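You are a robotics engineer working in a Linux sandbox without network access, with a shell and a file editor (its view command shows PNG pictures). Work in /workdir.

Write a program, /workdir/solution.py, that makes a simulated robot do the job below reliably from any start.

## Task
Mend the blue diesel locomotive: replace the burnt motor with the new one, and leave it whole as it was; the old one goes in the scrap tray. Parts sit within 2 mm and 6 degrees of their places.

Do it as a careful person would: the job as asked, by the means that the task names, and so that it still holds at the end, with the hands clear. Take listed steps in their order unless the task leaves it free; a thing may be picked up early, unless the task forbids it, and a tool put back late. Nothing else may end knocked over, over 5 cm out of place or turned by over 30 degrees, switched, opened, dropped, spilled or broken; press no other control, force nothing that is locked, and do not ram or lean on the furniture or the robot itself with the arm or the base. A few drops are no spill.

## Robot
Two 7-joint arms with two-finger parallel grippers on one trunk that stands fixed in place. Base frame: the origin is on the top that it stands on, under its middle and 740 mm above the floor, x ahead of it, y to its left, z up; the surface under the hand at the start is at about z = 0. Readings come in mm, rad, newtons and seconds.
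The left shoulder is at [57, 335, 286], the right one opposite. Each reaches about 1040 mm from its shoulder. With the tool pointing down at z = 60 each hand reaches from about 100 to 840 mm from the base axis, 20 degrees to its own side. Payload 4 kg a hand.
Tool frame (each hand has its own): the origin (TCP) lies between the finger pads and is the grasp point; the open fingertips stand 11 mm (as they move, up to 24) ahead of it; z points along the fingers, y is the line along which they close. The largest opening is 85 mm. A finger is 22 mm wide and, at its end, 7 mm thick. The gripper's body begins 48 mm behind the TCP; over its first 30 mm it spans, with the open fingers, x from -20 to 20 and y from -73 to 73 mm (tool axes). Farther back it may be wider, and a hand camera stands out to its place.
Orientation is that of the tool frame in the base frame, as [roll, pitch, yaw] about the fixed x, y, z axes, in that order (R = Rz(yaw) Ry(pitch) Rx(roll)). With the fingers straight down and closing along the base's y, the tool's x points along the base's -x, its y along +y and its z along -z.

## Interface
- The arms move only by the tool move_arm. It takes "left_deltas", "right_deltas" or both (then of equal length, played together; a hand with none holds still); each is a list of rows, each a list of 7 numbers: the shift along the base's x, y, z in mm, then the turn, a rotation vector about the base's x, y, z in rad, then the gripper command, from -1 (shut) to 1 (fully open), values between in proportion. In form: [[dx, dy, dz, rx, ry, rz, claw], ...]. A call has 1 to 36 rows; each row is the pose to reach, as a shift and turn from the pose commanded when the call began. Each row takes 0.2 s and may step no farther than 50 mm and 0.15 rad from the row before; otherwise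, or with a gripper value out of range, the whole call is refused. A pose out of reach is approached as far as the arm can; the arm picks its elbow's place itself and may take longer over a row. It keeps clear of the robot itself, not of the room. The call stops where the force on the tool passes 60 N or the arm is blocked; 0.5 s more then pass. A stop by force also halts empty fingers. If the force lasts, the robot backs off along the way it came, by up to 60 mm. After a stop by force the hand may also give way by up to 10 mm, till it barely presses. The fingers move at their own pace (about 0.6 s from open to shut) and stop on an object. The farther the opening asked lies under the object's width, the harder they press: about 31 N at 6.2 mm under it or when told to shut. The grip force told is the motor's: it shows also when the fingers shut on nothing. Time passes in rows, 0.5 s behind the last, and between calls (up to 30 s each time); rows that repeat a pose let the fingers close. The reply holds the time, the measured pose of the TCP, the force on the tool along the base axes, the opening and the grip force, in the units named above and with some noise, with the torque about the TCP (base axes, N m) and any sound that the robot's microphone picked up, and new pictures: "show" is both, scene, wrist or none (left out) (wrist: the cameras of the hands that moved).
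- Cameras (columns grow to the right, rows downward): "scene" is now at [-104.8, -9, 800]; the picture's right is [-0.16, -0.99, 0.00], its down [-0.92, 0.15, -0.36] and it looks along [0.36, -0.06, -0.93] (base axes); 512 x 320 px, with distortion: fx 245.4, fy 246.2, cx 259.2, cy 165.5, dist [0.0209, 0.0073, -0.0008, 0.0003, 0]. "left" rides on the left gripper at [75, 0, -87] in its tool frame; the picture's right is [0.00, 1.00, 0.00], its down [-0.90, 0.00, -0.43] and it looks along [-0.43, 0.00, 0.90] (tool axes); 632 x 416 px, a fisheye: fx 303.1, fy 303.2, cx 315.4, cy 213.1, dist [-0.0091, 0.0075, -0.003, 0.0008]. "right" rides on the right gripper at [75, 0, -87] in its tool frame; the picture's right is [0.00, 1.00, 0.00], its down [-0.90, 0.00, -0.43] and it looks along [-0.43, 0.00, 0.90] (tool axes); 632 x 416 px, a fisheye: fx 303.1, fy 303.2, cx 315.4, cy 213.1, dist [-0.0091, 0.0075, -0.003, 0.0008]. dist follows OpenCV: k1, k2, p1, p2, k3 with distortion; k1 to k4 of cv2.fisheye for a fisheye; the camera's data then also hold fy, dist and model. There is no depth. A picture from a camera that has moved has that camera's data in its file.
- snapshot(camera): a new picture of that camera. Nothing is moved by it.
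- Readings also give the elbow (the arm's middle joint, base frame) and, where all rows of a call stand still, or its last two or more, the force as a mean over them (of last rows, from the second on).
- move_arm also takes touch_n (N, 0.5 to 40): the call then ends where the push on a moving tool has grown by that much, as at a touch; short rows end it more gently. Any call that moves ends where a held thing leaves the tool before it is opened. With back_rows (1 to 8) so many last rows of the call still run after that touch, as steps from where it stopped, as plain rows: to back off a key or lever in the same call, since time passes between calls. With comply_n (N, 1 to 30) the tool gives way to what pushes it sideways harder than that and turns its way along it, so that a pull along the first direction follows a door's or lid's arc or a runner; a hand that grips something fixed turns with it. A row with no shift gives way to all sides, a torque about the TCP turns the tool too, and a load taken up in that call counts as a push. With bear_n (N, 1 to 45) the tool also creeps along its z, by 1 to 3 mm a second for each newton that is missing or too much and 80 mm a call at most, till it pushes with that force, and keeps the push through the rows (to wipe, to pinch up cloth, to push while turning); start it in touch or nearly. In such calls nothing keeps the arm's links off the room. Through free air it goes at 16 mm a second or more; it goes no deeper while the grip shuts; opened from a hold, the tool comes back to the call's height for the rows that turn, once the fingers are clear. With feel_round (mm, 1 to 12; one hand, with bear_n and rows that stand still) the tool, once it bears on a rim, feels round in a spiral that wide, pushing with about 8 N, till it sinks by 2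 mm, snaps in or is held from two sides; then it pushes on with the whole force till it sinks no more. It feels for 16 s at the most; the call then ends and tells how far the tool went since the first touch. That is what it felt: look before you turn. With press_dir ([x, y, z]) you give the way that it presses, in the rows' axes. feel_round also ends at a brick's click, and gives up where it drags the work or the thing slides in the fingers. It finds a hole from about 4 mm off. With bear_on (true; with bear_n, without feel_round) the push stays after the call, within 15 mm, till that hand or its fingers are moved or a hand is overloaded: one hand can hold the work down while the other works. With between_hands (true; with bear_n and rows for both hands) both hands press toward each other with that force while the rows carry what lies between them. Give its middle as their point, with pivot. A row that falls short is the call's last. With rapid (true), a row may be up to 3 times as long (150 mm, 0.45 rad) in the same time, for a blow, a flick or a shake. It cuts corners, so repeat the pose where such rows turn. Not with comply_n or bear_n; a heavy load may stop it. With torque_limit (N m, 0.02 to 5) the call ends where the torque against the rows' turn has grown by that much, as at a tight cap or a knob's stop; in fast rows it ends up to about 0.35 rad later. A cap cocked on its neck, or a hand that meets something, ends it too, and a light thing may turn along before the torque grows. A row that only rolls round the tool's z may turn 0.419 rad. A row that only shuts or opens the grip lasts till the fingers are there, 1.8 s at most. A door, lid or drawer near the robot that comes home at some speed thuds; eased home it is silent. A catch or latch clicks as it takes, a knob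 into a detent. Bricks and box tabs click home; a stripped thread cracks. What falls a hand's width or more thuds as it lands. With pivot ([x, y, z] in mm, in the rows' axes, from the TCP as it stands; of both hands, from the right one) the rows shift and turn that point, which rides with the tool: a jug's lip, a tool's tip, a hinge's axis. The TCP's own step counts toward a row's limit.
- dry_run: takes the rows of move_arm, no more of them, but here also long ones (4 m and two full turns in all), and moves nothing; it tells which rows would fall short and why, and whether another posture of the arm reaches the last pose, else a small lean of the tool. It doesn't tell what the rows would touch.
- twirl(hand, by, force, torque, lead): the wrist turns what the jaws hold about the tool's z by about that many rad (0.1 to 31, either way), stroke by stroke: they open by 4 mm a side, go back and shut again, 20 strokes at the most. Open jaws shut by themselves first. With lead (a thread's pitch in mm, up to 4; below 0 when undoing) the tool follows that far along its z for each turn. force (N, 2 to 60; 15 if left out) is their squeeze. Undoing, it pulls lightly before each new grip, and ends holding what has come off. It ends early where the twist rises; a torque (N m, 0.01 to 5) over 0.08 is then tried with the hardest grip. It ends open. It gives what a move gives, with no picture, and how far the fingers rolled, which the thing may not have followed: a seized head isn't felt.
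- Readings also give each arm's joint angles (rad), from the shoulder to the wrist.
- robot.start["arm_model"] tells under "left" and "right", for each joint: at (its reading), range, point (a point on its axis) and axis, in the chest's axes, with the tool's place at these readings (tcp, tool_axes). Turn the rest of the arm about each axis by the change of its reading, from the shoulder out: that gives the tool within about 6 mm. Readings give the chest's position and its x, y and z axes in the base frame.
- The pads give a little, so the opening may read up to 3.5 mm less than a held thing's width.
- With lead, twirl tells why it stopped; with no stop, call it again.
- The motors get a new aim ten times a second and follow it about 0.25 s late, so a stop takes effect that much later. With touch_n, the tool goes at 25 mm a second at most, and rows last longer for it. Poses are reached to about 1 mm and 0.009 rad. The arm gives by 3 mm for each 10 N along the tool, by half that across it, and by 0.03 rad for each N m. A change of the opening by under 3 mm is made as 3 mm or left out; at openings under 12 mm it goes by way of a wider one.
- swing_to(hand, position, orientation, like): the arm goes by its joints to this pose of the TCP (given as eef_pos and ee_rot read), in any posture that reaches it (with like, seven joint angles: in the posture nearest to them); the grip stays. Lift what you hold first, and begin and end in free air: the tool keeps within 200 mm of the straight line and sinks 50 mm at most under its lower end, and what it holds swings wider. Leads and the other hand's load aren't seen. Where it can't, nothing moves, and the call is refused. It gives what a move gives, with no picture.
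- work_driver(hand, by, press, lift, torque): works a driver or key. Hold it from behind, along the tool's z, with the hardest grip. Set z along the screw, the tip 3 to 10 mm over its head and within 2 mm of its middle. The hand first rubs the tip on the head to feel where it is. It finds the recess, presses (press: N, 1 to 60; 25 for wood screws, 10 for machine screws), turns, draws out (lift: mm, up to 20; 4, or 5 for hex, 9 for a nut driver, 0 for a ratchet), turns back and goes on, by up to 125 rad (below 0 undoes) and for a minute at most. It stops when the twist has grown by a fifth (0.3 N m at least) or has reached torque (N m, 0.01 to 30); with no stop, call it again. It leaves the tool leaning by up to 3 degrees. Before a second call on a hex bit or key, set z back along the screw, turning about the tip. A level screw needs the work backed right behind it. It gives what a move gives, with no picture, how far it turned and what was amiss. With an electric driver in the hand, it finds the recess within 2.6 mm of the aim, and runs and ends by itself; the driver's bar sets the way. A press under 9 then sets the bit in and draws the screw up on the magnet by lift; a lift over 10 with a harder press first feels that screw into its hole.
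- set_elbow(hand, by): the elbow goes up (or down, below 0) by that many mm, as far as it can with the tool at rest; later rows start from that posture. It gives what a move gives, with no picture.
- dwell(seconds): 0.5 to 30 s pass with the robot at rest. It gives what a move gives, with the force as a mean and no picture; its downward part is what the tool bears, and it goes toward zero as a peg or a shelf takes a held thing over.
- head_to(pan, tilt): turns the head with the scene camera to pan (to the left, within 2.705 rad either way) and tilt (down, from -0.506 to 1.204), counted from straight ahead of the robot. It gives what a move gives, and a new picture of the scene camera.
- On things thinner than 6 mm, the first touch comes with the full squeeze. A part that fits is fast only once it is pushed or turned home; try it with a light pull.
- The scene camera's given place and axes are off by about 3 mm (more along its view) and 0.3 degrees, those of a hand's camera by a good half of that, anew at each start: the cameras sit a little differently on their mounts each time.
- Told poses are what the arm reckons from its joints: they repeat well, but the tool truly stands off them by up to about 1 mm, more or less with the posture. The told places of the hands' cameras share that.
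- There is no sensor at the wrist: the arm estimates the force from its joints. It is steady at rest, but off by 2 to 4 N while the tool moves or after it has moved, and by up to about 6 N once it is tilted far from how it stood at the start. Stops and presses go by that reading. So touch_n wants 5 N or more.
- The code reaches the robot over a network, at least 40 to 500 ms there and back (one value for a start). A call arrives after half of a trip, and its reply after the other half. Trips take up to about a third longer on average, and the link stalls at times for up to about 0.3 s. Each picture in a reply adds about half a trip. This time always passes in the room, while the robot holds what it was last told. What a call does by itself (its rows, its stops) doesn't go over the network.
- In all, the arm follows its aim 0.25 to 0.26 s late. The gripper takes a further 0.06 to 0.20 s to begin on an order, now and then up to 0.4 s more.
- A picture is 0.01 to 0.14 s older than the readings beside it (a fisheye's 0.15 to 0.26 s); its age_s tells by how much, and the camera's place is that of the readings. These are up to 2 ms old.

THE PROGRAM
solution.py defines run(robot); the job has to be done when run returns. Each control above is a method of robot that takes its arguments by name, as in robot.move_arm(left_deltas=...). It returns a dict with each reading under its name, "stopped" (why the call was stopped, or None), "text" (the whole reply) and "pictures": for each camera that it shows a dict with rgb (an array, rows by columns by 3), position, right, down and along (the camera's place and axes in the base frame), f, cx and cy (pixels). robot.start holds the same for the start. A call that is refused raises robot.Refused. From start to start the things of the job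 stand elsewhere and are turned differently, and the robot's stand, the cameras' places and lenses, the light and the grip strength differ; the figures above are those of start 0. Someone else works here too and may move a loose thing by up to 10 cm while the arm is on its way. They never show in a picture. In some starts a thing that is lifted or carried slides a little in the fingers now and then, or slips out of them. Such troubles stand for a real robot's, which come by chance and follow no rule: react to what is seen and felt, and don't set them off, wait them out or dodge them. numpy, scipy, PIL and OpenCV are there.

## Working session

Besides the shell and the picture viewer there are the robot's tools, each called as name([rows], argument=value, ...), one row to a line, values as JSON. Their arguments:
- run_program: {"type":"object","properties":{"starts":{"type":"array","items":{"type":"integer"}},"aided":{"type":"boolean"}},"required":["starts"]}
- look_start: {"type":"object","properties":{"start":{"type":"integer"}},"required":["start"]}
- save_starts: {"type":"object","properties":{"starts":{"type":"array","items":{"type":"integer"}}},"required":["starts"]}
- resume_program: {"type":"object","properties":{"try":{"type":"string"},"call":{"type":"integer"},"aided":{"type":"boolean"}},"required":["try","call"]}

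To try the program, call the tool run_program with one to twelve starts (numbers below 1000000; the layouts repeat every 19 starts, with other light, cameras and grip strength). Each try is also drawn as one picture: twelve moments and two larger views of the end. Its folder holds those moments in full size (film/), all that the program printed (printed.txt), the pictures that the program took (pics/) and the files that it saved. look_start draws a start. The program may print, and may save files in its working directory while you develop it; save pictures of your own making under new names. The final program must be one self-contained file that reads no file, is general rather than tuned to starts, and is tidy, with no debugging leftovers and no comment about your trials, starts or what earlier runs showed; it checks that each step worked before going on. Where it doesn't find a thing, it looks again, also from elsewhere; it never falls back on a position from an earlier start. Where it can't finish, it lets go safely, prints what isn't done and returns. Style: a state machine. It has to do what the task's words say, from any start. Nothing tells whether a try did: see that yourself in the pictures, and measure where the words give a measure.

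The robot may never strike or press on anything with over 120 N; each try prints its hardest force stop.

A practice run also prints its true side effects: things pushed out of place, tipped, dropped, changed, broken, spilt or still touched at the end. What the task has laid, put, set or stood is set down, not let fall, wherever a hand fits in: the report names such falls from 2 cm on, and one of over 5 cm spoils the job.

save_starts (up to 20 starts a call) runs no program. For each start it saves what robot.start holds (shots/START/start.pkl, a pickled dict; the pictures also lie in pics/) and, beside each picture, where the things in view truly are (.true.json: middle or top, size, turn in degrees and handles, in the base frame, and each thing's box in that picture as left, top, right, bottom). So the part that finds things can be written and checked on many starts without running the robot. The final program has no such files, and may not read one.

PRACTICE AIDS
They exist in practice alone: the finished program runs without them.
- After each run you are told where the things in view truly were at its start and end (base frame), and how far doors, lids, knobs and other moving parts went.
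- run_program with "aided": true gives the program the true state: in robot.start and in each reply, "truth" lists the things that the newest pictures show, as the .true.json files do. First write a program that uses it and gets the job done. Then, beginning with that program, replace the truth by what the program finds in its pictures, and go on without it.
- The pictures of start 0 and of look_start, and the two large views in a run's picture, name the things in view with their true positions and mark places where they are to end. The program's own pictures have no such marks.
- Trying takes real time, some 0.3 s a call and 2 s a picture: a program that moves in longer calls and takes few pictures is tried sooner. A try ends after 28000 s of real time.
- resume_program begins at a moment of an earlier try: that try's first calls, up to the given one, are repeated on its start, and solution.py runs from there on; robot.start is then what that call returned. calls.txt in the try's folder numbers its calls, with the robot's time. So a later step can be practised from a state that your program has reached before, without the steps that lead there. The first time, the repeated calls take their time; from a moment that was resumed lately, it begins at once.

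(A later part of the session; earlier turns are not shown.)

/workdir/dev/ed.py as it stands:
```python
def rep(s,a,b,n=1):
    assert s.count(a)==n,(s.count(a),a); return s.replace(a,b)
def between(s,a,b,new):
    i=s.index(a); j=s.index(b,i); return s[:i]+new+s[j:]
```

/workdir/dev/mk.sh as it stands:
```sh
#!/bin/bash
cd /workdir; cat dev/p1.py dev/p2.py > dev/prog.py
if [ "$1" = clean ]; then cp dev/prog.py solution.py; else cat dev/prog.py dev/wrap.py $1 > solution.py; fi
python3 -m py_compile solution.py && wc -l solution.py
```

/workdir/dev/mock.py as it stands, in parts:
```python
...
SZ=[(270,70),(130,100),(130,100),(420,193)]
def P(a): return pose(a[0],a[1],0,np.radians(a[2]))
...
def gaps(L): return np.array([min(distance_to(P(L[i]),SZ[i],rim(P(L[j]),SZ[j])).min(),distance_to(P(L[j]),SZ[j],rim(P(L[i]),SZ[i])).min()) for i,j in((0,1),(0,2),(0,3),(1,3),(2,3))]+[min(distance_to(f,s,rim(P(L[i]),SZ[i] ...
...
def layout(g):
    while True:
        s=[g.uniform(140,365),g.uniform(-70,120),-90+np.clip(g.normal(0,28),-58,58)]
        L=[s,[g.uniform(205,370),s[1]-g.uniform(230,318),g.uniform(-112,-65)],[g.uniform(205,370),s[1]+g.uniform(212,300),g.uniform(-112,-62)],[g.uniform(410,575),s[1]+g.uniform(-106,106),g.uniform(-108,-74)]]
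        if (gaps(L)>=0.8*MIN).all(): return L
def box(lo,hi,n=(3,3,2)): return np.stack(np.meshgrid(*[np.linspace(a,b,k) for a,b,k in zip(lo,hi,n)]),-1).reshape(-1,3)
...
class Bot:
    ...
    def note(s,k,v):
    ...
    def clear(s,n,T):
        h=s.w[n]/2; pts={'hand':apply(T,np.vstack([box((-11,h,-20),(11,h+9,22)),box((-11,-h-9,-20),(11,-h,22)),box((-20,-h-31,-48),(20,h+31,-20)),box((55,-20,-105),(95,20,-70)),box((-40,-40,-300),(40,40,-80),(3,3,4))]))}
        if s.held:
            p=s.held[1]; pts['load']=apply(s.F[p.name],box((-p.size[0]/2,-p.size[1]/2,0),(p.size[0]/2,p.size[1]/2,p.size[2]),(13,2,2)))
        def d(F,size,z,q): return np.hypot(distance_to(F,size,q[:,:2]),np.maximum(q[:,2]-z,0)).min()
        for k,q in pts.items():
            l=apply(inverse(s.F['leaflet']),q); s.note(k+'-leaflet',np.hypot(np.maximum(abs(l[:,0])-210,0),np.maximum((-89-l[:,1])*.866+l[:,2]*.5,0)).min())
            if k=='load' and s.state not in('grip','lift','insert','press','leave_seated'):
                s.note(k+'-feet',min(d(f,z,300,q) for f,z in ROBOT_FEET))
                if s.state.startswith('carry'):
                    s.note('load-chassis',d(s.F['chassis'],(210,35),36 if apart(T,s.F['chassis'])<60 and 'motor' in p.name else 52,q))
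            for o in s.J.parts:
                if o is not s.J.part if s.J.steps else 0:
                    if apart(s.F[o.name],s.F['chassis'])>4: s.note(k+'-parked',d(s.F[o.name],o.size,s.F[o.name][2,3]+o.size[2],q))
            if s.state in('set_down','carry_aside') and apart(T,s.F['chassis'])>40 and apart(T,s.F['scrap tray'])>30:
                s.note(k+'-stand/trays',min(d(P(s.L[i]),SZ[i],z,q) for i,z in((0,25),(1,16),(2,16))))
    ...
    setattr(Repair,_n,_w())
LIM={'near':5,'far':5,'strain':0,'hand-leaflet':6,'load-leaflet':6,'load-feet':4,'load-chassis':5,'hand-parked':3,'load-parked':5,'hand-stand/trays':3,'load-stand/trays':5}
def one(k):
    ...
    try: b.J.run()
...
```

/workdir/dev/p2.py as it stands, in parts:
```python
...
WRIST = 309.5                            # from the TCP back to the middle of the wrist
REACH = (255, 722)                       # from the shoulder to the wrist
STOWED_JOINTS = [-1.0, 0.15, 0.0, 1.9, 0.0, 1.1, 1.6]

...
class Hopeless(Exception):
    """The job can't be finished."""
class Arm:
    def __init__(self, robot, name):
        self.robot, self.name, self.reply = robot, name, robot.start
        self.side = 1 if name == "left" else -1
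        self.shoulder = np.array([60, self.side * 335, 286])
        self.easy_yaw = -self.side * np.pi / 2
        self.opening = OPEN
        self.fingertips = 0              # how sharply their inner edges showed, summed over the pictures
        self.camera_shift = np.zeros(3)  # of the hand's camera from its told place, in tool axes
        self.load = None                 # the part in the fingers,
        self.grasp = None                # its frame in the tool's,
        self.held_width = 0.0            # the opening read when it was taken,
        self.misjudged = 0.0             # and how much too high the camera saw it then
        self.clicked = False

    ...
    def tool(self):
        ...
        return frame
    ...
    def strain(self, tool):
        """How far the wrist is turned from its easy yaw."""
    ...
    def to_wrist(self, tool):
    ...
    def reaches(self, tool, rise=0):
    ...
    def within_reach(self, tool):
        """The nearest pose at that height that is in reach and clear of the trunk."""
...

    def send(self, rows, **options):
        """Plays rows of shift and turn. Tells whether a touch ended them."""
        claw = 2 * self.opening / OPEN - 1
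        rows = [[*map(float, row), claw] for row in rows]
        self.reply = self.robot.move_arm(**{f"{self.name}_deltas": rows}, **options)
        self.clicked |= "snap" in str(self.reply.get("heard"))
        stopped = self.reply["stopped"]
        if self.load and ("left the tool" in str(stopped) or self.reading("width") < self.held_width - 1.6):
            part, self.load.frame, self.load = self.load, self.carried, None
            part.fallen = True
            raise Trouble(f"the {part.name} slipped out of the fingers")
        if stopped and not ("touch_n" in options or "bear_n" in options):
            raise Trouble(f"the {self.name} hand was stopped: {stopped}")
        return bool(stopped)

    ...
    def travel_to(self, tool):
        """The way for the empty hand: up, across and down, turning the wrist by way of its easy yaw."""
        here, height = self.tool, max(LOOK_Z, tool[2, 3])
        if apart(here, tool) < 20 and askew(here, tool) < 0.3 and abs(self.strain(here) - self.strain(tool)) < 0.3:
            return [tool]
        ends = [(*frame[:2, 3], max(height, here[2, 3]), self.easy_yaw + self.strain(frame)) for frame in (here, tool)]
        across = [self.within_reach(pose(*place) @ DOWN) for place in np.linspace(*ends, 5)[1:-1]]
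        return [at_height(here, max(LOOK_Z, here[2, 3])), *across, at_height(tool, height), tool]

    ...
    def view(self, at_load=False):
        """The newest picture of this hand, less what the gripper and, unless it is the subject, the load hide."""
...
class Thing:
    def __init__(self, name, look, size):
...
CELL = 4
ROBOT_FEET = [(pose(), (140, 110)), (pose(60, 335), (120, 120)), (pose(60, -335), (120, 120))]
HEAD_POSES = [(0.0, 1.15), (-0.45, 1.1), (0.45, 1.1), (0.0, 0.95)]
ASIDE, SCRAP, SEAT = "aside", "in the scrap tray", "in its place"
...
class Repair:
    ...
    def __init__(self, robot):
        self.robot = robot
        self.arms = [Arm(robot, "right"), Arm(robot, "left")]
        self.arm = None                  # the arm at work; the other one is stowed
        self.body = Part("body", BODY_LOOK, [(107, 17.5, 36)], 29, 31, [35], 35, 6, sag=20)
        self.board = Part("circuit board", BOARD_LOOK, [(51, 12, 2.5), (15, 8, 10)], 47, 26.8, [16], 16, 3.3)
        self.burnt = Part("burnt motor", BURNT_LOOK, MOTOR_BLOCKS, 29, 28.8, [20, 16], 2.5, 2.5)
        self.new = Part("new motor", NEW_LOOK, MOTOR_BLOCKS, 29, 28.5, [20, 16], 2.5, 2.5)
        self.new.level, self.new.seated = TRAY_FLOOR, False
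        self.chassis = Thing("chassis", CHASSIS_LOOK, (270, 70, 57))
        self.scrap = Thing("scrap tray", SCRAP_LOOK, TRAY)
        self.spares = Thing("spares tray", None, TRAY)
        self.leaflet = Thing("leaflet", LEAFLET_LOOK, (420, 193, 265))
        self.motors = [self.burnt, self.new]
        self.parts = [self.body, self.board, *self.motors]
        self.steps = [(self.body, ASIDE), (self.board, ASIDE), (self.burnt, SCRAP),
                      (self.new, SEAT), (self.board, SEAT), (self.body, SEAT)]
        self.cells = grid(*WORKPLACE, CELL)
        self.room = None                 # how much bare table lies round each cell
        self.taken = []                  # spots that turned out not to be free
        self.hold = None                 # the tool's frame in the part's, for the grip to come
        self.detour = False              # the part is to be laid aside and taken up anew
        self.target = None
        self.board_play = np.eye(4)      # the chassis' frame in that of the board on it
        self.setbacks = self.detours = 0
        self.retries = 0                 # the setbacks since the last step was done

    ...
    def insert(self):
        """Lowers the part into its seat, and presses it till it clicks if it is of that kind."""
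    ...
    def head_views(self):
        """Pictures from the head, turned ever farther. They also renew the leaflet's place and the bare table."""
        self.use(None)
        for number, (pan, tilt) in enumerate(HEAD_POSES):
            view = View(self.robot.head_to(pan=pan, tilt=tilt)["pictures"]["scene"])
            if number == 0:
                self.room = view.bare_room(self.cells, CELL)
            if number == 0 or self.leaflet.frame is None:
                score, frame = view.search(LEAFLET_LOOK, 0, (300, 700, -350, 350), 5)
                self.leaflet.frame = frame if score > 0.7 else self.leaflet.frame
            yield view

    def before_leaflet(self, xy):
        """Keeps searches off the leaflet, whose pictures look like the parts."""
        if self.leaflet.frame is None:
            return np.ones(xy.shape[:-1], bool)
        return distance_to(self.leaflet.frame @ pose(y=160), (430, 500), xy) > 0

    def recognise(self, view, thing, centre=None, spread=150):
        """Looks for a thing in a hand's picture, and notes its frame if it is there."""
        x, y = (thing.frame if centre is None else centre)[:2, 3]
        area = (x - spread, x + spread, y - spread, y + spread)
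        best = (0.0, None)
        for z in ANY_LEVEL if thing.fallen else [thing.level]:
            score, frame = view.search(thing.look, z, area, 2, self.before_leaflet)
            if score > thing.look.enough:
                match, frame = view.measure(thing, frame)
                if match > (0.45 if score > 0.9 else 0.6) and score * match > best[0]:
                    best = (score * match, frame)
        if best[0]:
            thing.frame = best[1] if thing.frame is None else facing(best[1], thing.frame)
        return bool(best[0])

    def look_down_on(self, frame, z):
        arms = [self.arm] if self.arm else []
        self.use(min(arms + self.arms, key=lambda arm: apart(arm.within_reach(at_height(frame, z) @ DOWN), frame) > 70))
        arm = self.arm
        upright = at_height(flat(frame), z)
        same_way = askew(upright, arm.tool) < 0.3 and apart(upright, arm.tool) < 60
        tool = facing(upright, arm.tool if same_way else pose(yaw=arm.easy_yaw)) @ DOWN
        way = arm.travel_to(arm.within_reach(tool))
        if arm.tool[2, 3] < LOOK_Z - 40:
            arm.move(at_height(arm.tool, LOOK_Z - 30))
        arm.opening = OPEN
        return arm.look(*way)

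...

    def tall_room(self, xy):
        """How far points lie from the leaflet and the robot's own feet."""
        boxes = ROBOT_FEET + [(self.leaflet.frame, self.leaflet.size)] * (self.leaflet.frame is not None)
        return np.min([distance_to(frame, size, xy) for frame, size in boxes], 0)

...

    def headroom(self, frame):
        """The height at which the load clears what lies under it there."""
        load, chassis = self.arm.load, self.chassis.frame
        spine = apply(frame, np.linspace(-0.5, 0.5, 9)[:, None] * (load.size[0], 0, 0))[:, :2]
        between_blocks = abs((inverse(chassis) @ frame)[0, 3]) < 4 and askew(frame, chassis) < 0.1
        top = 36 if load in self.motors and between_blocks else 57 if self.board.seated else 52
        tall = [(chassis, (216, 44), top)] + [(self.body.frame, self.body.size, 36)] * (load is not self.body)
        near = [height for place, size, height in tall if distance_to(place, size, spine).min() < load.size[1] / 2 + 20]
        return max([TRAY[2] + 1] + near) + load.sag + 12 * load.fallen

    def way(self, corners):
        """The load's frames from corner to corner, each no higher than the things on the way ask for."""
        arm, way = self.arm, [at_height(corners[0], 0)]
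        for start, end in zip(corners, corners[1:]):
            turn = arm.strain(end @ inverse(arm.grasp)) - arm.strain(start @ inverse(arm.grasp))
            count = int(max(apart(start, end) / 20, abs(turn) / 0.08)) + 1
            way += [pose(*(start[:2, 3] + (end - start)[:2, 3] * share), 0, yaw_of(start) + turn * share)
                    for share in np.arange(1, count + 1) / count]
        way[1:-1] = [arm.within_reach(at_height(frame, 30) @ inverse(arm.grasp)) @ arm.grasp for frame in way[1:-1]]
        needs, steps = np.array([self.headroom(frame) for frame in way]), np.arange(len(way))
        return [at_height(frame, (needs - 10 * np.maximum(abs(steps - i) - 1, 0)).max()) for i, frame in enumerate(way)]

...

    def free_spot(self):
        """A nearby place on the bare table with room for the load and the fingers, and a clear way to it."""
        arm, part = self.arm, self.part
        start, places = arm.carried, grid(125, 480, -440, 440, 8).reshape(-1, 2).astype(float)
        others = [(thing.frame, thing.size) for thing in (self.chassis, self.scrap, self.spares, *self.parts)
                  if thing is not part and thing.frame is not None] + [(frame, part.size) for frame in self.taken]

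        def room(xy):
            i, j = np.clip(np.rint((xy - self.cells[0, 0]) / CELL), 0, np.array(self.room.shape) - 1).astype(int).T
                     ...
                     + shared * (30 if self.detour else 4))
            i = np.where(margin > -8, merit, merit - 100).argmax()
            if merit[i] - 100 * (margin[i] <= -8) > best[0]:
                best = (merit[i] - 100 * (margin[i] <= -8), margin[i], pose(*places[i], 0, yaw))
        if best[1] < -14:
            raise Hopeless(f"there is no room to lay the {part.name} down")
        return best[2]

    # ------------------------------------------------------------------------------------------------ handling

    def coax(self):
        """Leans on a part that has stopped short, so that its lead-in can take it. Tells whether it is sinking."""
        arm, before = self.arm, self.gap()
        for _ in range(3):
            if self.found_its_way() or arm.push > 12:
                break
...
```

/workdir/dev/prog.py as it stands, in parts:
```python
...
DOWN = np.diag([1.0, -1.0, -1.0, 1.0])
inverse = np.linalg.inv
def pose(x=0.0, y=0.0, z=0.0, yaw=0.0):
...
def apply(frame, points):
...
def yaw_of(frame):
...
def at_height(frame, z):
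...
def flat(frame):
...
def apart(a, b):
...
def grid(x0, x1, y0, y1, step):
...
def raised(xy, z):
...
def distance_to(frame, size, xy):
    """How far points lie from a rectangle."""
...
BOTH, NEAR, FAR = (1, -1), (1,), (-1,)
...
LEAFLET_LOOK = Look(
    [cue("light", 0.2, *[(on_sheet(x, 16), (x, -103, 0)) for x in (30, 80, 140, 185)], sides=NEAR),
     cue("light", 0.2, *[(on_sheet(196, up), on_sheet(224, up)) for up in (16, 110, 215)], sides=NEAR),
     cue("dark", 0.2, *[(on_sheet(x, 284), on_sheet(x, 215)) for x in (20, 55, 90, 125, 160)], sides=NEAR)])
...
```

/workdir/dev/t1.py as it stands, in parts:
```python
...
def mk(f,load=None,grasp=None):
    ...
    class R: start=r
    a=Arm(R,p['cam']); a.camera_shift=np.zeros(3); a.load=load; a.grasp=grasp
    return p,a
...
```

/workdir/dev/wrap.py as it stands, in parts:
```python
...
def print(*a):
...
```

View /tmp/a.png

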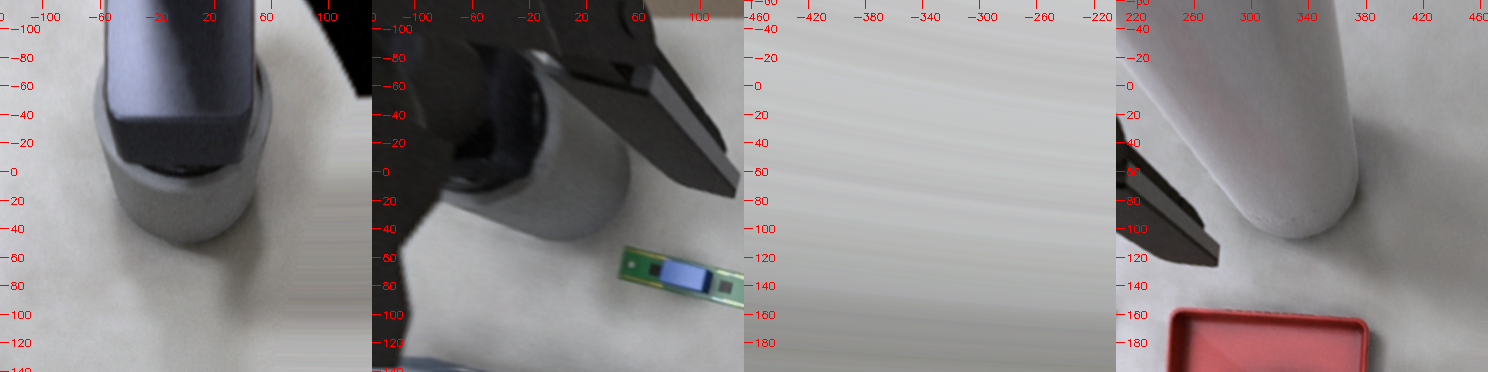

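```bash
cd /workdir && cat > dev/e24.py <<'E'
import sys; sys.path.insert(0,'dev')
from ed import *
s=open('dev/p2.py').read()
s=rep(s,'''    def __init__(self, robot, name):
        self.robot, self.name, self.reply = robot, name, robot.start
''','''    def __init__(self, robot, name, tall_room):
        self.robot, self.name, self.reply = robot, name, robot.start
        self.tall_room = tall_room       # tells how far points lie from what the hand can't pass over
''')
s=rep(s,'''    def send(self, rows''','''    def swerve(self, tool):
        """Shifts a pose on the way back or ahead, till it is in reach and hand and load clear all tall things."""
        outline = HAND
        if self.load:
            x, y, _ = np.divide(self.load.size, 2)
            outline = np.vstack([HAND * (1, 0.6, 1), apply(self.grasp, raised(grid(-1, 1.1, -1, 2, 0.25) * (x, y), 0)[:, ::8]).reshape(-1, 3)])
        shifts = np.arange(-240, 121, 6)[:, None] * (1, 0, 0)
        room = self.tall_room(apply(tool, outline) + shifts[:, None]).min(1)
        out = np.linalg.norm(self.to_wrist(tool) + shifts, axis=1)
        merit = np.minimum(room, 14) - 0.5 * abs(out - np.clip(out, *REACH)) - 0.02 * abs(shifts[:, 0])
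        return pose(*shifts[merit.argmax()]) @ tool

    def send(self, rows''')
s=rep(s,'''            x, y, _ = np.divide(self.load.size, 2)
            outline = np.vstack([HAND * (1, 0.6, 1), apply(self.grasp, raised(grid(-1, 1.1, -1, 2, 0.25) * (x, y), 0)[:, ::8]).reshape(-1, 3)])
''','''            flanks = [np.multiply(self.load.size, (x, y, 0)) for x in np.linspace(-0.5, 0.5, 9) for y in (-0.5, 0.5)]
            outline = np.vstack([HAND * (1, 0.6, 1), apply(self.grasp, flanks)])
''')
s=rep(s,'''STOWED_JOINTS =''','''HAND = np.array([(x, side * y, z) for x, y, z in ((0, 52, 22), (0, 73, -20), (95, 20, -70)) for side in BOTH])
STOWED_JOINTS =''')
s=rep(s,'''        across = [self.within_reach(pose(*place) @ DOWN) for place in np.linspace(*ends, 5)[1:-1]]
''','''        count = int(max(apart(here, tool) / 36, abs(self.strain(here) - self.strain(tool)) / 0.12)) + 2
        across = [self.swerve(pose(*place) @ DOWN) for place in np.linspace(*ends, count)[1:-1]]
''')
s=rep(s,'''Arm(robot, "right"), Arm(robot, "left")]''','''Arm(robot, name, self.tall_room) for name in ("right", "left")]''')
s=rep(s,"arm.within_reach(at_height(frame, 30) @ inverse(arm.grasp)) @ arm.grasp","arm.swerve(at_height(frame, 28) @ inverse(arm.grasp)) @ arm.grasp")
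s=rep(s,"ROBOT_FEET = [(pose(), (140, 110)), (pose(60, 335), (120, 120)), (pose(60, -335), (120, 120))]","ROBOT_FEET = [(pose(), (154, 56)), (pose(), (96, 96)), (pose(60, 335), (100, 100)), (pose(60, -335), (100, 100))]")
s=rep(s,'Thing("leaflet", LEAFLET_LOOK, (420, 193, 265))','Thing("leaflet", LEAFLET_LOOK, (425, 500, 265))')
s=between(s,"    def tall_room(self, xy):","    def headroom(self",'''    def leaflet_room(self, points):
        """How far points lie from the leaflet, which leans back, and from the space behind it."""
        if self.leaflet.frame is None:
            return np.full(points.shape[:-1], np.inf)
        foot = points[..., :2] - 0.55 * points[..., 2:] * self.leaflet.frame[:2, 1]
        return distance_to(self.leaflet.frame @ pose(y=155), self.leaflet.size, foot)

    def tall_room(self, points):
        return np.min([self.leaflet_room(points)] + [distance_to(*foot, points[..., :2]) for foot in ROBOT_FEET], 0)

    def elbow_room(self, frame):
        return self.tall_room(at_height(frame, 0)[:3, 3])

''')
s=between(s,'''        if self.leaflet.frame is None:
            return np.ones(xy''',"    def recognise(",'''        return self.leaflet_room(raised(xy, 0)) > 0

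''')
s=between(s,"    def free_spot(self):","    # ------------------------------------------------------------------------------------------------ handling",'''    def floor_room(self, points):
        """How far points on the table lie from anything but the load."""
        others = [(thing.frame, thing.size) for thing in (self.chassis, self.scrap, self.spares, *self.parts)
                  if thing is not self.part] + [(frame, self.part.size) for frame in self.taken]
        xy = points[:, :2]
        i, j = np.clip(np.rint((xy - self.cells[0, 0]) / CELL), 0, np.array(self.bare.shape) - 1).astype(int).T
        return np.min([self.bare[i, j] + 4, self.tall_room(points) - 8] + [distance_to(*it, xy) for it in others], 0)

    def free_spot(self):
        """A nearby place on the bare table with room for the load and the hand, and a clear way to it."""
        arm, part = self.arm, self.part
        start, places = at_height(flat(arm.carried), 0), raised(grid(125, 480, -440, 440, 8), 0).reshape(-1, 3)

        def in_reach(some, wrists):
            out = np.linalg.norm((wrists - some.shoulder)[:, :2], axis=1)
            return (out > REACH[0] + 10) & (out < REACH[1] - 30)

        shifts, spine = places - start[:3, 3], np.linspace(-0.5, 0.5, 9) * (part.size[0] - 20)
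        shared = np.all([in_reach(some, places) for some in self.arms], 0)
        options = []
        for turn in np.radians((0, -20, 20, -40, 40, -60, 60, -80, 80)):
            if abs(arm.strain(arm.tool) + turn) > max(1.1, abs(arm.strain(arm.tool))):
                continue
            turned = start @ pose(yaw=turn)
            margins = [self.floor_room(shifts + apply(turned, (x, 0, 0))) - part.size[1] / 2 - 14 for x in spine]
            margins += [self.floor_room(places) - 48]
            margins += [self.tall_room(shifts + apply(turned, (x, 0, 100))) - 20 for x in (-85, 85)]
            margins += [self.tall_room(shifts * share + apply(start @ pose(yaw=turn * share), (x, 0, 0))) - need
                        for share in (0.25, 0.5, 0.75) for x, need in ((spine[0], 10), (0, 45), (spine[-1], 10))]
            wrists = shifts + apply(turned @ inverse(start) @ arm.tool, (0, 0, -WRIST))
            margin = np.where(in_reach(arm, wrists), np.min(margins, 0), -99)
            merit = np.interp(margin, (-99, -8, -7, 14, 40), (-999, -110, -10, 20, 30)) - 2 * abs(turn)
            merit += shared * (30 if self.detour else 4) - 0.06 * np.linalg.norm(shifts, axis=1)
            i = merit.argmax()
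            options.append((merit[i], margin[i], pose(*shifts[i]) @ turned))
        _, margin, spot = max(options, key=lambda option: option[0])
        if margin < -14:
            raise Hopeless(f"there is no room to lay the {part.name} down")
        return spot

''')
s=rep(s,"        self.room = None                 # how","        self.bare = None                 # how")
s=rep(s,"self.room = view.bare_room","self.bare = view.bare_room")
open('dev/p2.py','w').write(s)
s=open('dev/mock.py').read()
s=rep(s,"if (gaps(L)>=0.8*MIN).all()","if (gaps(L)>=0.8*MIN).all() and distance_to(P(s),SZ[0],np.zeros(2))>76")
s=rep(s,"s.note(k+'-feet',min(d(f,z,300,q) for f,z in ROBOT_FEET))","pass")
s=rep(s,"            if k=='load' and","            s.note(k+'-feet',min(np.hypot(np.maximum(np.hypot(*q[:,:2].T)-50,0),np.maximum(q[:,2]-40,0)).min(),d(pose(),(154,50),125,q),d(pose(-20),(80,60),900,q),*[np.linalg.norm(q[:,:2]-(60,y),axis=1).min()-50 for y in(335,-335)]))\n            if k=='load' and")
s=rep(s,"'load-feet':4,","'load-feet':4,'hand-feet':4,")
s=rep(s,"'load-stand/trays':5","'load-stand/trays':3")
open('dev/mock.py','w').write(s)
s=open('dev/t1.py').read(); s=rep(s,"a=Arm(R,p['cam'])","a=Arm(R,p['cam'],None)"); open('dev/t1.py','w').write(s)
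E
python3 dev/e24.py; dev/mk.sh; export OMP_NUM_THREADS=1 OPENBLAS_NUM_THREADS=1; (timeout 550 python3 dev/mock.py 0 400 > /tmp/m1.txt 2>&1 &  timeout 550 python3 dev/mock.py 400 800 > /tmp/m2.txt 2>&1; wait); cat /tmp/m1.txt /tmp/m2.txt | cut -c1-220 | head -60
```

```text
1242 solution.py
Traceback (most recent call last):
  File "/workdir/dev/mock.py", line 115, in <module>
    R=[one(k) for k in range(int(sys.argv[1]),int(sys.argv[2]))]
       ~~~^^^
  File "/workdir/dev/mock.py", line 110, in one
    try: b.J.run()
         ~~~~~~~^^
  File "/workdir/dev/prog.py", line 615, in run
    state = state()
  File "/workdir/dev/mock.py", line 103, in g
    def g(s): W.b.state=n; return f(s)
                                  ~^^^
  File "/workdir/dev/prog.py", line 730, in carry_aside
    self.target = self.free_spot()
                  ~~~~~~~~~~~~~~^^
  File "/workdir/dev/prog.py", line 1112, in free_spot
    margins = [self.floor_room(shifts + apply(turned, (x, 0, 0))) - part.size[1] / 2 - 14 for x in spine]
               ~~~~~~~~~~~~~~~^^^^^^^^^^^^^^^^^^^^^^^^^^^^^^^^^^^
  File "/workdir/dev/prog.py", line 1094, in floor_room
    return np.min([self.bare[i, j] + 4, self.tall_room(points) - 8] + [distance_to(*it, xy) for it in others], 0)
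                                                                       ~~~~~~~~~~~^^^^^^^^^
  File "/workdir/dev/prog.py", line 76, in distance_to
    local = np.abs((xy - frame[:2, 3]) @ frame[:2, :2])
                         ~~~~~^^^^^^^
TypeError: 'NoneType' object is not subscriptable
Traceback (most recent call last):
  File "/workdir/dev/mock.py", line 115, in <module>
    R=[one(k) for k in range(int(sys.argv[1]),int(sys.argv[2]))]
       ~~~^^^
  File "/workdir/dev/mock.py", line 110, in one
    try: b.J.run()
         ~~~~~~~^^
  File "/workdir/dev/prog.py", line 615, in run
    state = state()
  File "/workdir/dev/mock.py", line 103, in g
    def g(s): W.b.state=n; return f(s)
                                  ~^^^
  File "/workdir/dev/prog.py", line 730, in carry_aside
    self.target = self.free_spot()
                  ~~~~~~~~~~~~~~^^
  File "/workdir/dev/prog.py", line 1112, in free_spot
    margins = [self.floor_room(shifts + apply(turned, (x, 0, 0))) - part.size[1] / 2 - 14 for x in spine]
               ~~~~~~~~~~~~~~~^^^^^^^^^^^^^^^^^^^^^^^^^^^^^^^^^^^
  File "/workdir/dev/prog.py", line 1094, in floor_room
    return np.min([self.bare[i, j] + 4, self.tall_room(points) - 8] + [distance_to(*it, xy) for it in others], 0)
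                                                                       ~~~~~~~~~~~^^^^^^^^^
  File "/workdir/dev/prog.py", line 76, in distance_to
    local = np.abs((xy - frame[:2, 3]) @ frame[:2, :2])
                         ~~~~~^^^^^^^
TypeError: 'NoneType' object is not subscriptable
```

```bash
cd /workdir && python3 - <<'E'
import sys; sys.path.insert(0,'dev')
from ed import *
s=open('dev/p2.py').read()
s=rep(s,"if thing is not self.part] +","if thing is not self.part and thing.frame is not None] +")
open('dev/p2.py','w').write(s)
E
dev/mk.sh; export OMP_NUM_THREADS=1 OPENBLAS_NUM_THREADS=1; (timeout 550 python3 dev/mock.py 0 400 > /tmp/m1.txt 2>&1 &  timeout 550 python3 dev/mock.py 400 800 > /tmp/m2.txt 2>&1; wait); cat /tmp/m1.txt /tmp/m2.txt | cut -c1-220 | head -60
```

```text
1242 solution.py
47  {'hand-feet': (0, 'find', 'body')} [] 
58  {'hand-feet': (-24, 'find', 'circu')} [] 
65  {'hand-feet': (2, 'check', 'body')} [] 
70  {'hand-leaflet': (0, 'check', 'new m')} [] 
74  {'hand-feet': (0, 'grip', 'body')} [] 
91  {'hand-feet': (0, 'carry_to_scrap', 'burnt')} [] 
98  {'hand-feet': (2, 'check', 'body')} [] 
101  {'hand-feet': (0, 'find', 'body')} [] 
109  {'hand-feet': (0, 'find', 'circu')} [] 
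134  {'hand-feet': (0, 'check', 'new m')} [] 
142  {'hand-feet': (0, 'check', 'new m')} [] 
156  {'hand-feet': (0, 'check', 'body')} [] 
174  {'hand-feet': (3, 'check', 'body')} [] 
176  {'hand-feet': (0, 'check', 'new m')} [] 
178  {'hand-feet': (2, 'grip', 'burnt')} [] 
184  {'hand-feet': (0, 'check', 'new m')} [] 
192  {} ["Stopping: the burnt motor can't be put in the scrap tray.", 'Not done: burnt motor in the scrap tray; new motor in its place; circuit board in its place; body in its place.'] 
193  {'hand-feet': (-3, 'find', 'circu')} [] 
197  {'hand-feet': (0, 'check', 'new m')} [] 
209  {'hand-feet': (0, 'check', 'new m')} [] 
221  {'hand-feet': (0, 'check', 'body')} [] 
226  {'hand-feet': (-16, 'find', 'circu')} [] 
245  {'hand-feet': (0, 'find', 'body')} [] 
256  {'far': (-2, 'check', 'burnt')} ['Setback: the right hand fell short of its aim.'] 
259  {'hand-feet': (0, 'check', 'new m')} [] 
260  {'hand-feet': (0, 'check', 'body')} [] 
271  {'hand-feet': (-1, 'grip', 'circu')} [] 
277  {'hand-feet': (0, 'check', 'body')} [] 
278  {'hand-feet': (0, 'grip', 'body')} [] 
308  {'hand-feet': (0, 'find', 'body')} [] 
331  {'hand-feet': (3, 'find', 'circu')} [] 
338  {'hand-feet': (0, 'check', 'new m')} [] 
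340  {'hand-feet': (0, 'check', 'new m')} [] 
355  {'hand-feet': (0, 'find', 'circu')} [] 
385  {'hand-feet': (0, 'find', 'circu')} [] 
389  {'hand-feet': (0, 'check', 'new m')} [] 
gaps [41. 18. 19. 22. 30.  0. 43. 34.] time 205.0 held 49.1
412  {'hand-feet': (-9, 'find', 'circu')} [] 
413  {'hand-feet': (0, 'check', 'new m')} [] 
416  {'hand-feet': (0, 'check', 'new m')} [] 
417  {'hand-feet': (3, 'check', 'body')} [] 
427  {'hand-parked': (0, 'grip', 'circu')} [] 
451  {'hand-feet': (0, 'find', 'circu')} [] 
454  {'hand-feet': (1, 'grip', 'circu')} [] 
486  {'hand-feet': (0, 'check', 'new m')} [] 
500  {'hand-feet': (1, 'check', 'body')} [] 
502  {'hand-feet': (-7, 'find', 'circu')} [] 
507  {'hand-feet': (0, 'check', 'new m')} [] 
508  {'hand-feet': (0, 'find', 'circu')} [] 
530  {'hand-feet': (0, 'find', 'body')} [] 
531  {'hand-feet': (-49, 'check', 'burnt')} [] 
533  {'hand-feet': (0, 'grip', 'body')} [] 
554  {'hand-feet': (0, 'check', 'body')} [] 
559  {} ["Stopping: the burnt motor can't be put in the scrap tray.", 'Not done: burnt motor in the scrap tray; new motor in its place; circuit board in its place; body in its place.'] 
562  {'hand-feet': (2, 'check', 'new m')} [] 
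564  {'hand-feet': (0, 'check', 'new m')} [] 
568  {'hand-feet': (0, 'carry_to_seat', 'circu')} [] 
573  {'hand-feet': (0, 'check', 'burnt')} [] 
574  {'hand-feet': (0, 'check', 'new m')} [] 
580  {'hand-feet': (-3, 'carry_to_seat', 'circu')} [] 
```

```bash
cd /workdir && python3 - <<'E'
import sys; sys.path.insert(0,'dev')
from ed import *
s=open('dev/p2.py').read()
s=rep(s,"way = arm.travel_to(arm.within_reach(tool))","way = arm.travel_to(arm.swerve(arm.within_reach(tool)))")
s=rep(s,'''        shared = np.all([in_reach(some, places) for some in self.arms], 0)
''','''        shared = np.all([in_reach(some, places) for some in self.arms], 0)
        handy = shared * (30 if self.detour else 4) - 0.06 * np.linalg.norm(shifts, axis=1)
        if self.goal == SCRAP:
            handy -= 0.08 * self.detours * np.linalg.norm(places - self.scrap.frame[:3, 3], axis=1)
''')
s=rep(s,'''(-999, -110, -10, 20, 30)) - 2 * abs(turn)
            merit += shared * (30 if self.detour else 4) - 0.06 * np.linalg.norm(shifts, axis=1)
''','''(-9999, -999, -10, 20, 30)) + handy - 2 * abs(turn)
''')
open('dev/p2.py','w').write(s)
s=open('dev/mock.py').read()
s=rep(s,"'hand-feet':4","'hand-feet':1"); open('dev/mock.py','w').write(s)
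E
dev/mk.sh; export OMP_NUM_THREADS=1 OPENBLAS_NUM_THREADS=1; (timeout 570 python3 dev/mock.py 0 400 > /tmp/m1.txt 2>&1 &  timeout 570 python3 dev/mock.py 400 800 > /tmp/m2.txt 2>&1; wait); cat /tmp/m1.txt /tmp/m2.txt | cut -c1-160 | head -50
```

```text
1244 solution.py
47  {'hand-feet': (0, 'grip', 'body')} [] 
58  {'hand-feet': (-3, 'grip', 'circu')} [] 
74  {'hand-feet': (0, 'grip', 'body')} [] 
91  {'hand-feet': (0, 'carry_to_scrap', 'burnt')} [] 
101  {'hand-feet': (0, 'grip', 'body')} [] 
109  {'hand-feet': (0, 'grip', 'circu')} [] 
142  {'hand-feet': (0, 'check', 'new m')} [] 
245  {'hand-feet': (0, 'grip', 'body')} [] 
256  {'far': (-2, 'check', 'burnt')} ['Setback: the right hand fell short of its aim.'] 
260  {'hand-feet': (0, 'grip', 'body')} [] 
271  {'hand-feet': (-1, 'grip', 'circu')} [] 
278  {'hand-feet': (0, 'grip', 'body')} [] 
308  {'hand-feet': (0, 'grip', 'body')} [] 
355  {'hand-feet': (0, 'grip', 'circu')} [] 
385  {'hand-feet': (0, 'grip', 'circu')} [] 
gaps [41. 18. 19. 22. 30.  0. 43. 34.] time 205.0 held 49.1
413  {'hand-feet': (0, 'check', 'new m')} [] 
427  {'hand-parked': (0, 'grip', 'circu')} [] 
451  {'hand-feet': (0, 'grip', 'circu')} [] 
508  {'hand-feet': (0, 'grip', 'circu')} [] 
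530  {'hand-feet': (0, 'grip', 'body')} [] 
531  {'hand-feet': (-49, 'check', 'burnt')} [] 
533  {'hand-feet': (0, 'grip', 'body')} [] 
568  {'hand-feet': (0, 'carry_to_seat', 'circu')} [] 
580  {'hand-feet': (-3, 'carry_to_seat', 'circu')} [] 
642  {'hand-leaflet': (0, 'find', 'new m')} [] 
647  {'hand-feet': (0, 'grip', 'body')} [] 
671  {'far': (-1, 'check', 'burnt'), 'hand-feet': (0, 'grip', 'body')} ['Setback: the right hand fell short of its aim.'] 
686  {'hand-feet': (0, 'grip', 'body')} [] 
751  {'hand-feet': (0, 'grip', 'circu')} [] 
782  {'hand-feet': (0, 'grip', 'body')} [] 
gaps [41. 18. 19. 22. 30.  0. 43. 34.] time 206.0 held 49.0
```

```bash
cd /workdir && python3 - <<'E'
import sys; sys.path.insert(0,'dev')
from ed import *
s=open('dev/p2.py').read()
s=between(s,"                    cost = 100 * (not arm.reaches(source","        _, arm, self.hold, through",'''                    cramped = self.tall_room(apply(source @ hold, HAND * (1, 0.6, 1))).min() < 3
                    cost = (100 * (not arm.reaches(source @ hold, 60)) + 30 * (strain > 2.2) + 10 * (not through)
                            + 15 * abs(lean) + 3 * cramped + (arm is not (self.arm or self.arms[0])) + strain / 10)
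                    options.append((cost, arm, hold, through))
''')
open('dev/p2.py','w').write(s)
E
dev/mk.sh; export OMP_NUM_THREADS=1 OPENBLAS_NUM_THREADS=1; python3 - <<'E'
import sys; sys.path.insert(0,'dev')
from mock import *
cl=Bot.clear
def f(s,n,T):
    cl(s,n,T)
    if s.J.steps and (s.state,s.J.part.name[:3])==K and len(out)<26: out.append(f"{n[0]}{T[:3,3]}{np.degrees(yaw_of(T)).round():.0f}")
Bot.clear=f
for k,K in ((531,('check','bur')),(642,('find','new'))):
    out=[]; r=one(k); print(k,np.array(r[1]).ravel(),r[2],*out)
E
```

```text
1246 solution.py
531 [ 167.  113.  -97.  239. -164.  -95.  227.  412.  -63.  553.   37.  -74.] {'hand-feet': (-49, 'check', 'burnt')} r[341. 296.  76.]83 r[341. 296. 100.]83 r[341. 296. 105.]83 r[341. 296. 105.]83 r[341. 296. 105.]83 r[232. 402.  79.]117 r[232. 402. 100.]117 r[232. 402. 130.]117 r[193. 398. 130.]117 r[154. 393. 130.]117 r[115. 389. 130.]117 r[ 76. 385. 130.]117 r[ 37. 380. 130.]117 r[ 73. 376. 130.]117 r[108. 371. 130.]117 r[144. 367. 130.]117 r[179. 363. 130.]117 r[215. 358. 130.]117 r[215. 358. 105.]117 r[215. 358. 105.]117 r[215. 358. 105.]117
642 [ 170.  101.  -88.  289. -176.  -92.  354.  364. -104.  440.   25.  -74.] {'hand-leaflet': (0, 'find', 'new m')} l[354. 364. 130.]-104 l[350. 331. 130.]-104 l[346. 297. 130.]-103 l[335. 280. 130.]-102 l[324. 263. 130.]-102 l[301. 246. 130.]-102 l[278. 229. 130.]-101 l[292. 196. 130.]-100 l[299. 162. 130.]-100 l[307. 128. 130.]-99 l[315.  94. 130.]-98 l[317.  61. 130.]-97 l[313.  27. 130.]-97 l[309.  -7. 130.]-96 l[305. -41. 130.]-95 l[301. -74. 130.]-94 l[ 297. -108.  130.]-94 l[ 293. -142.  130.]-93 l[ 289. -176.  130.]-92 l[ 289. -176.  130.]-92 l[ 289. -176.  130.]-92 l[ 289. -176.  130.]-92
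```

```bash
cd /workdir && python3 - <<'E'
import sys; sys.path.insert(0,'dev')
from ed import *
s=open('dev/p2.py').read()
s=rep(s,"shifts = np.arange(-240, 121, 6)[:, None] * (1, 0, 0)","shifts = np.arange(min(0, 120 - tool[0, 3]) // 6 * 6, 121, 6)[:, None] * (1, 0, 0)")
s=rep(s,"0.5 * abs(out - np.clip(out, *REACH))","0.5 * np.maximum(REACH[0] - out, 0)")
s=rep(s,"self.swerve(pose(*place) @ DOWN)","self.swerve(self.within_reach(pose(*place) @ DOWN))")
s=rep(s,"till it is in reach and hand and load clear all tall things.","till hand and load clear the shoulder and all tall things.")
open('dev/p2.py','w').write(s)
E
dev/mk.sh; export OMP_NUM_THREADS=1 OPENBLAS_NUM_THREADS=1; python3 - <<'E'
import sys; sys.path.insert(0,'dev')
from mock import *
cl=Bot.clear
def f(s,n,T):
    o=s.notes.get('hand-leaflet'); cl(s,n,T)
    if s.notes.get('hand-leaflet')!=o and s.notes['hand-leaflet'][0]<10: print(n,T[:3,3],s.notes['hand-leaflet'],s.J.tall_room(apply(T,HAND)),s.J.leaflet.frame[:2,3])
Bot.clear=f
for k in (531,642): r=one(k); print(k,r[2:4])
E
```

```text
1246 solution.py
531 ({}, [])
left [324. 263. 130.] (0, 'find', 'new m') [ 93.  24. 129.  14. 124.  89.] [440.  25.]
642 ({'hand-leaflet': (0, 'find', 'new m')}, [])
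```

```bash
cd /workdir && python3 - <<'E'
import sys; sys.path.insert(0,'dev')
from ed import *
s=open('dev/p2.py').read()
s=between(s,"HAND = np.array(","STOWED_JOINTS",'''HAND = np.array([(x, side * y, z) for side in BOTH                       # the outline of the open hand with its camera
                 for x, y, z in ((0, 52, 22), (-20, 73, -20), (20, 73, -20), (95, 20, -70))])
''')
open('dev/p2.py','w').write(s)
E
dev/mk.sh; export OMP_NUM_THREADS=1 OPENBLAS_NUM_THREADS=1; (timeout 570 python3 dev/mock.py 0 400 > /tmp/m1.txt 2>&1 &  timeout 570 python3 dev/mock.py 800 1200 > /tmp/m2.txt 2>&1; wait); cat /tmp/m1.txt /tmp/m2.txt | cut -c1-200 | head -50
```

```text
1247 solution.py
47  {'hand-feet': (0, 'grip', 'body')} [] 
58  {'hand-feet': (-3, 'grip', 'circu')} [] 
74  {'hand-feet': (0, 'grip', 'body')} [] 
91  {'hand-feet': (0, 'carry_to_scrap', 'burnt')} [] 
101  {'hand-feet': (0, 'grip', 'body')} [] 
109  {'hand-feet': (0, 'grip', 'circu')} [] 
245  {'hand-feet': (0, 'grip', 'body')} [] 
260  {'hand-feet': (0, 'grip', 'body')} [] 
271  {'hand-feet': (-1, 'grip', 'circu')} [] 
278  {'hand-feet': (0, 'grip', 'body')} [] 
308  {'hand-feet': (0, 'grip', 'body')} [] 
355  {'hand-feet': (0, 'grip', 'circu')} [] 
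385  {'hand-feet': (0, 'grip', 'circu')} [] 
gaps [41. 18. 19. 22. 30.  0. 43. 34.] time 205.0 held 49.2
812  {'hand-feet': (0, 'grip', 'body')} [] 
826  {'hand-feet': (-3, 'grip', 'circu')} [] 
844  {'hand-feet': (0, 'grip', 'circu')} [] 
931  {'hand-feet': (0, 'grip', 'circu')} [] 
934  {'hand-feet': (-20, 'carry_to_seat', 'circu')} [] 
943  {'hand-leaflet': (2, 'grip', 'new m')} [] 
947  {'hand-feet': (0, 'grip', 'body')} [] 
1009  {} ["Stopping: the circuit board can't be put in its place.", 'Not done: circuit board in its place; body in its place.'] 
1033  {'hand-feet': (0, 'grip', 'circu')} [] 
1087  {'hand-feet': (0, 'grip', 'circu')} [] 
1123  {'hand-feet': (0, 'grip', 'circu')} [] 
gaps [41. 18. 19. 22. 30.  0. 43. 34.] time 206.0 held 49.1
```

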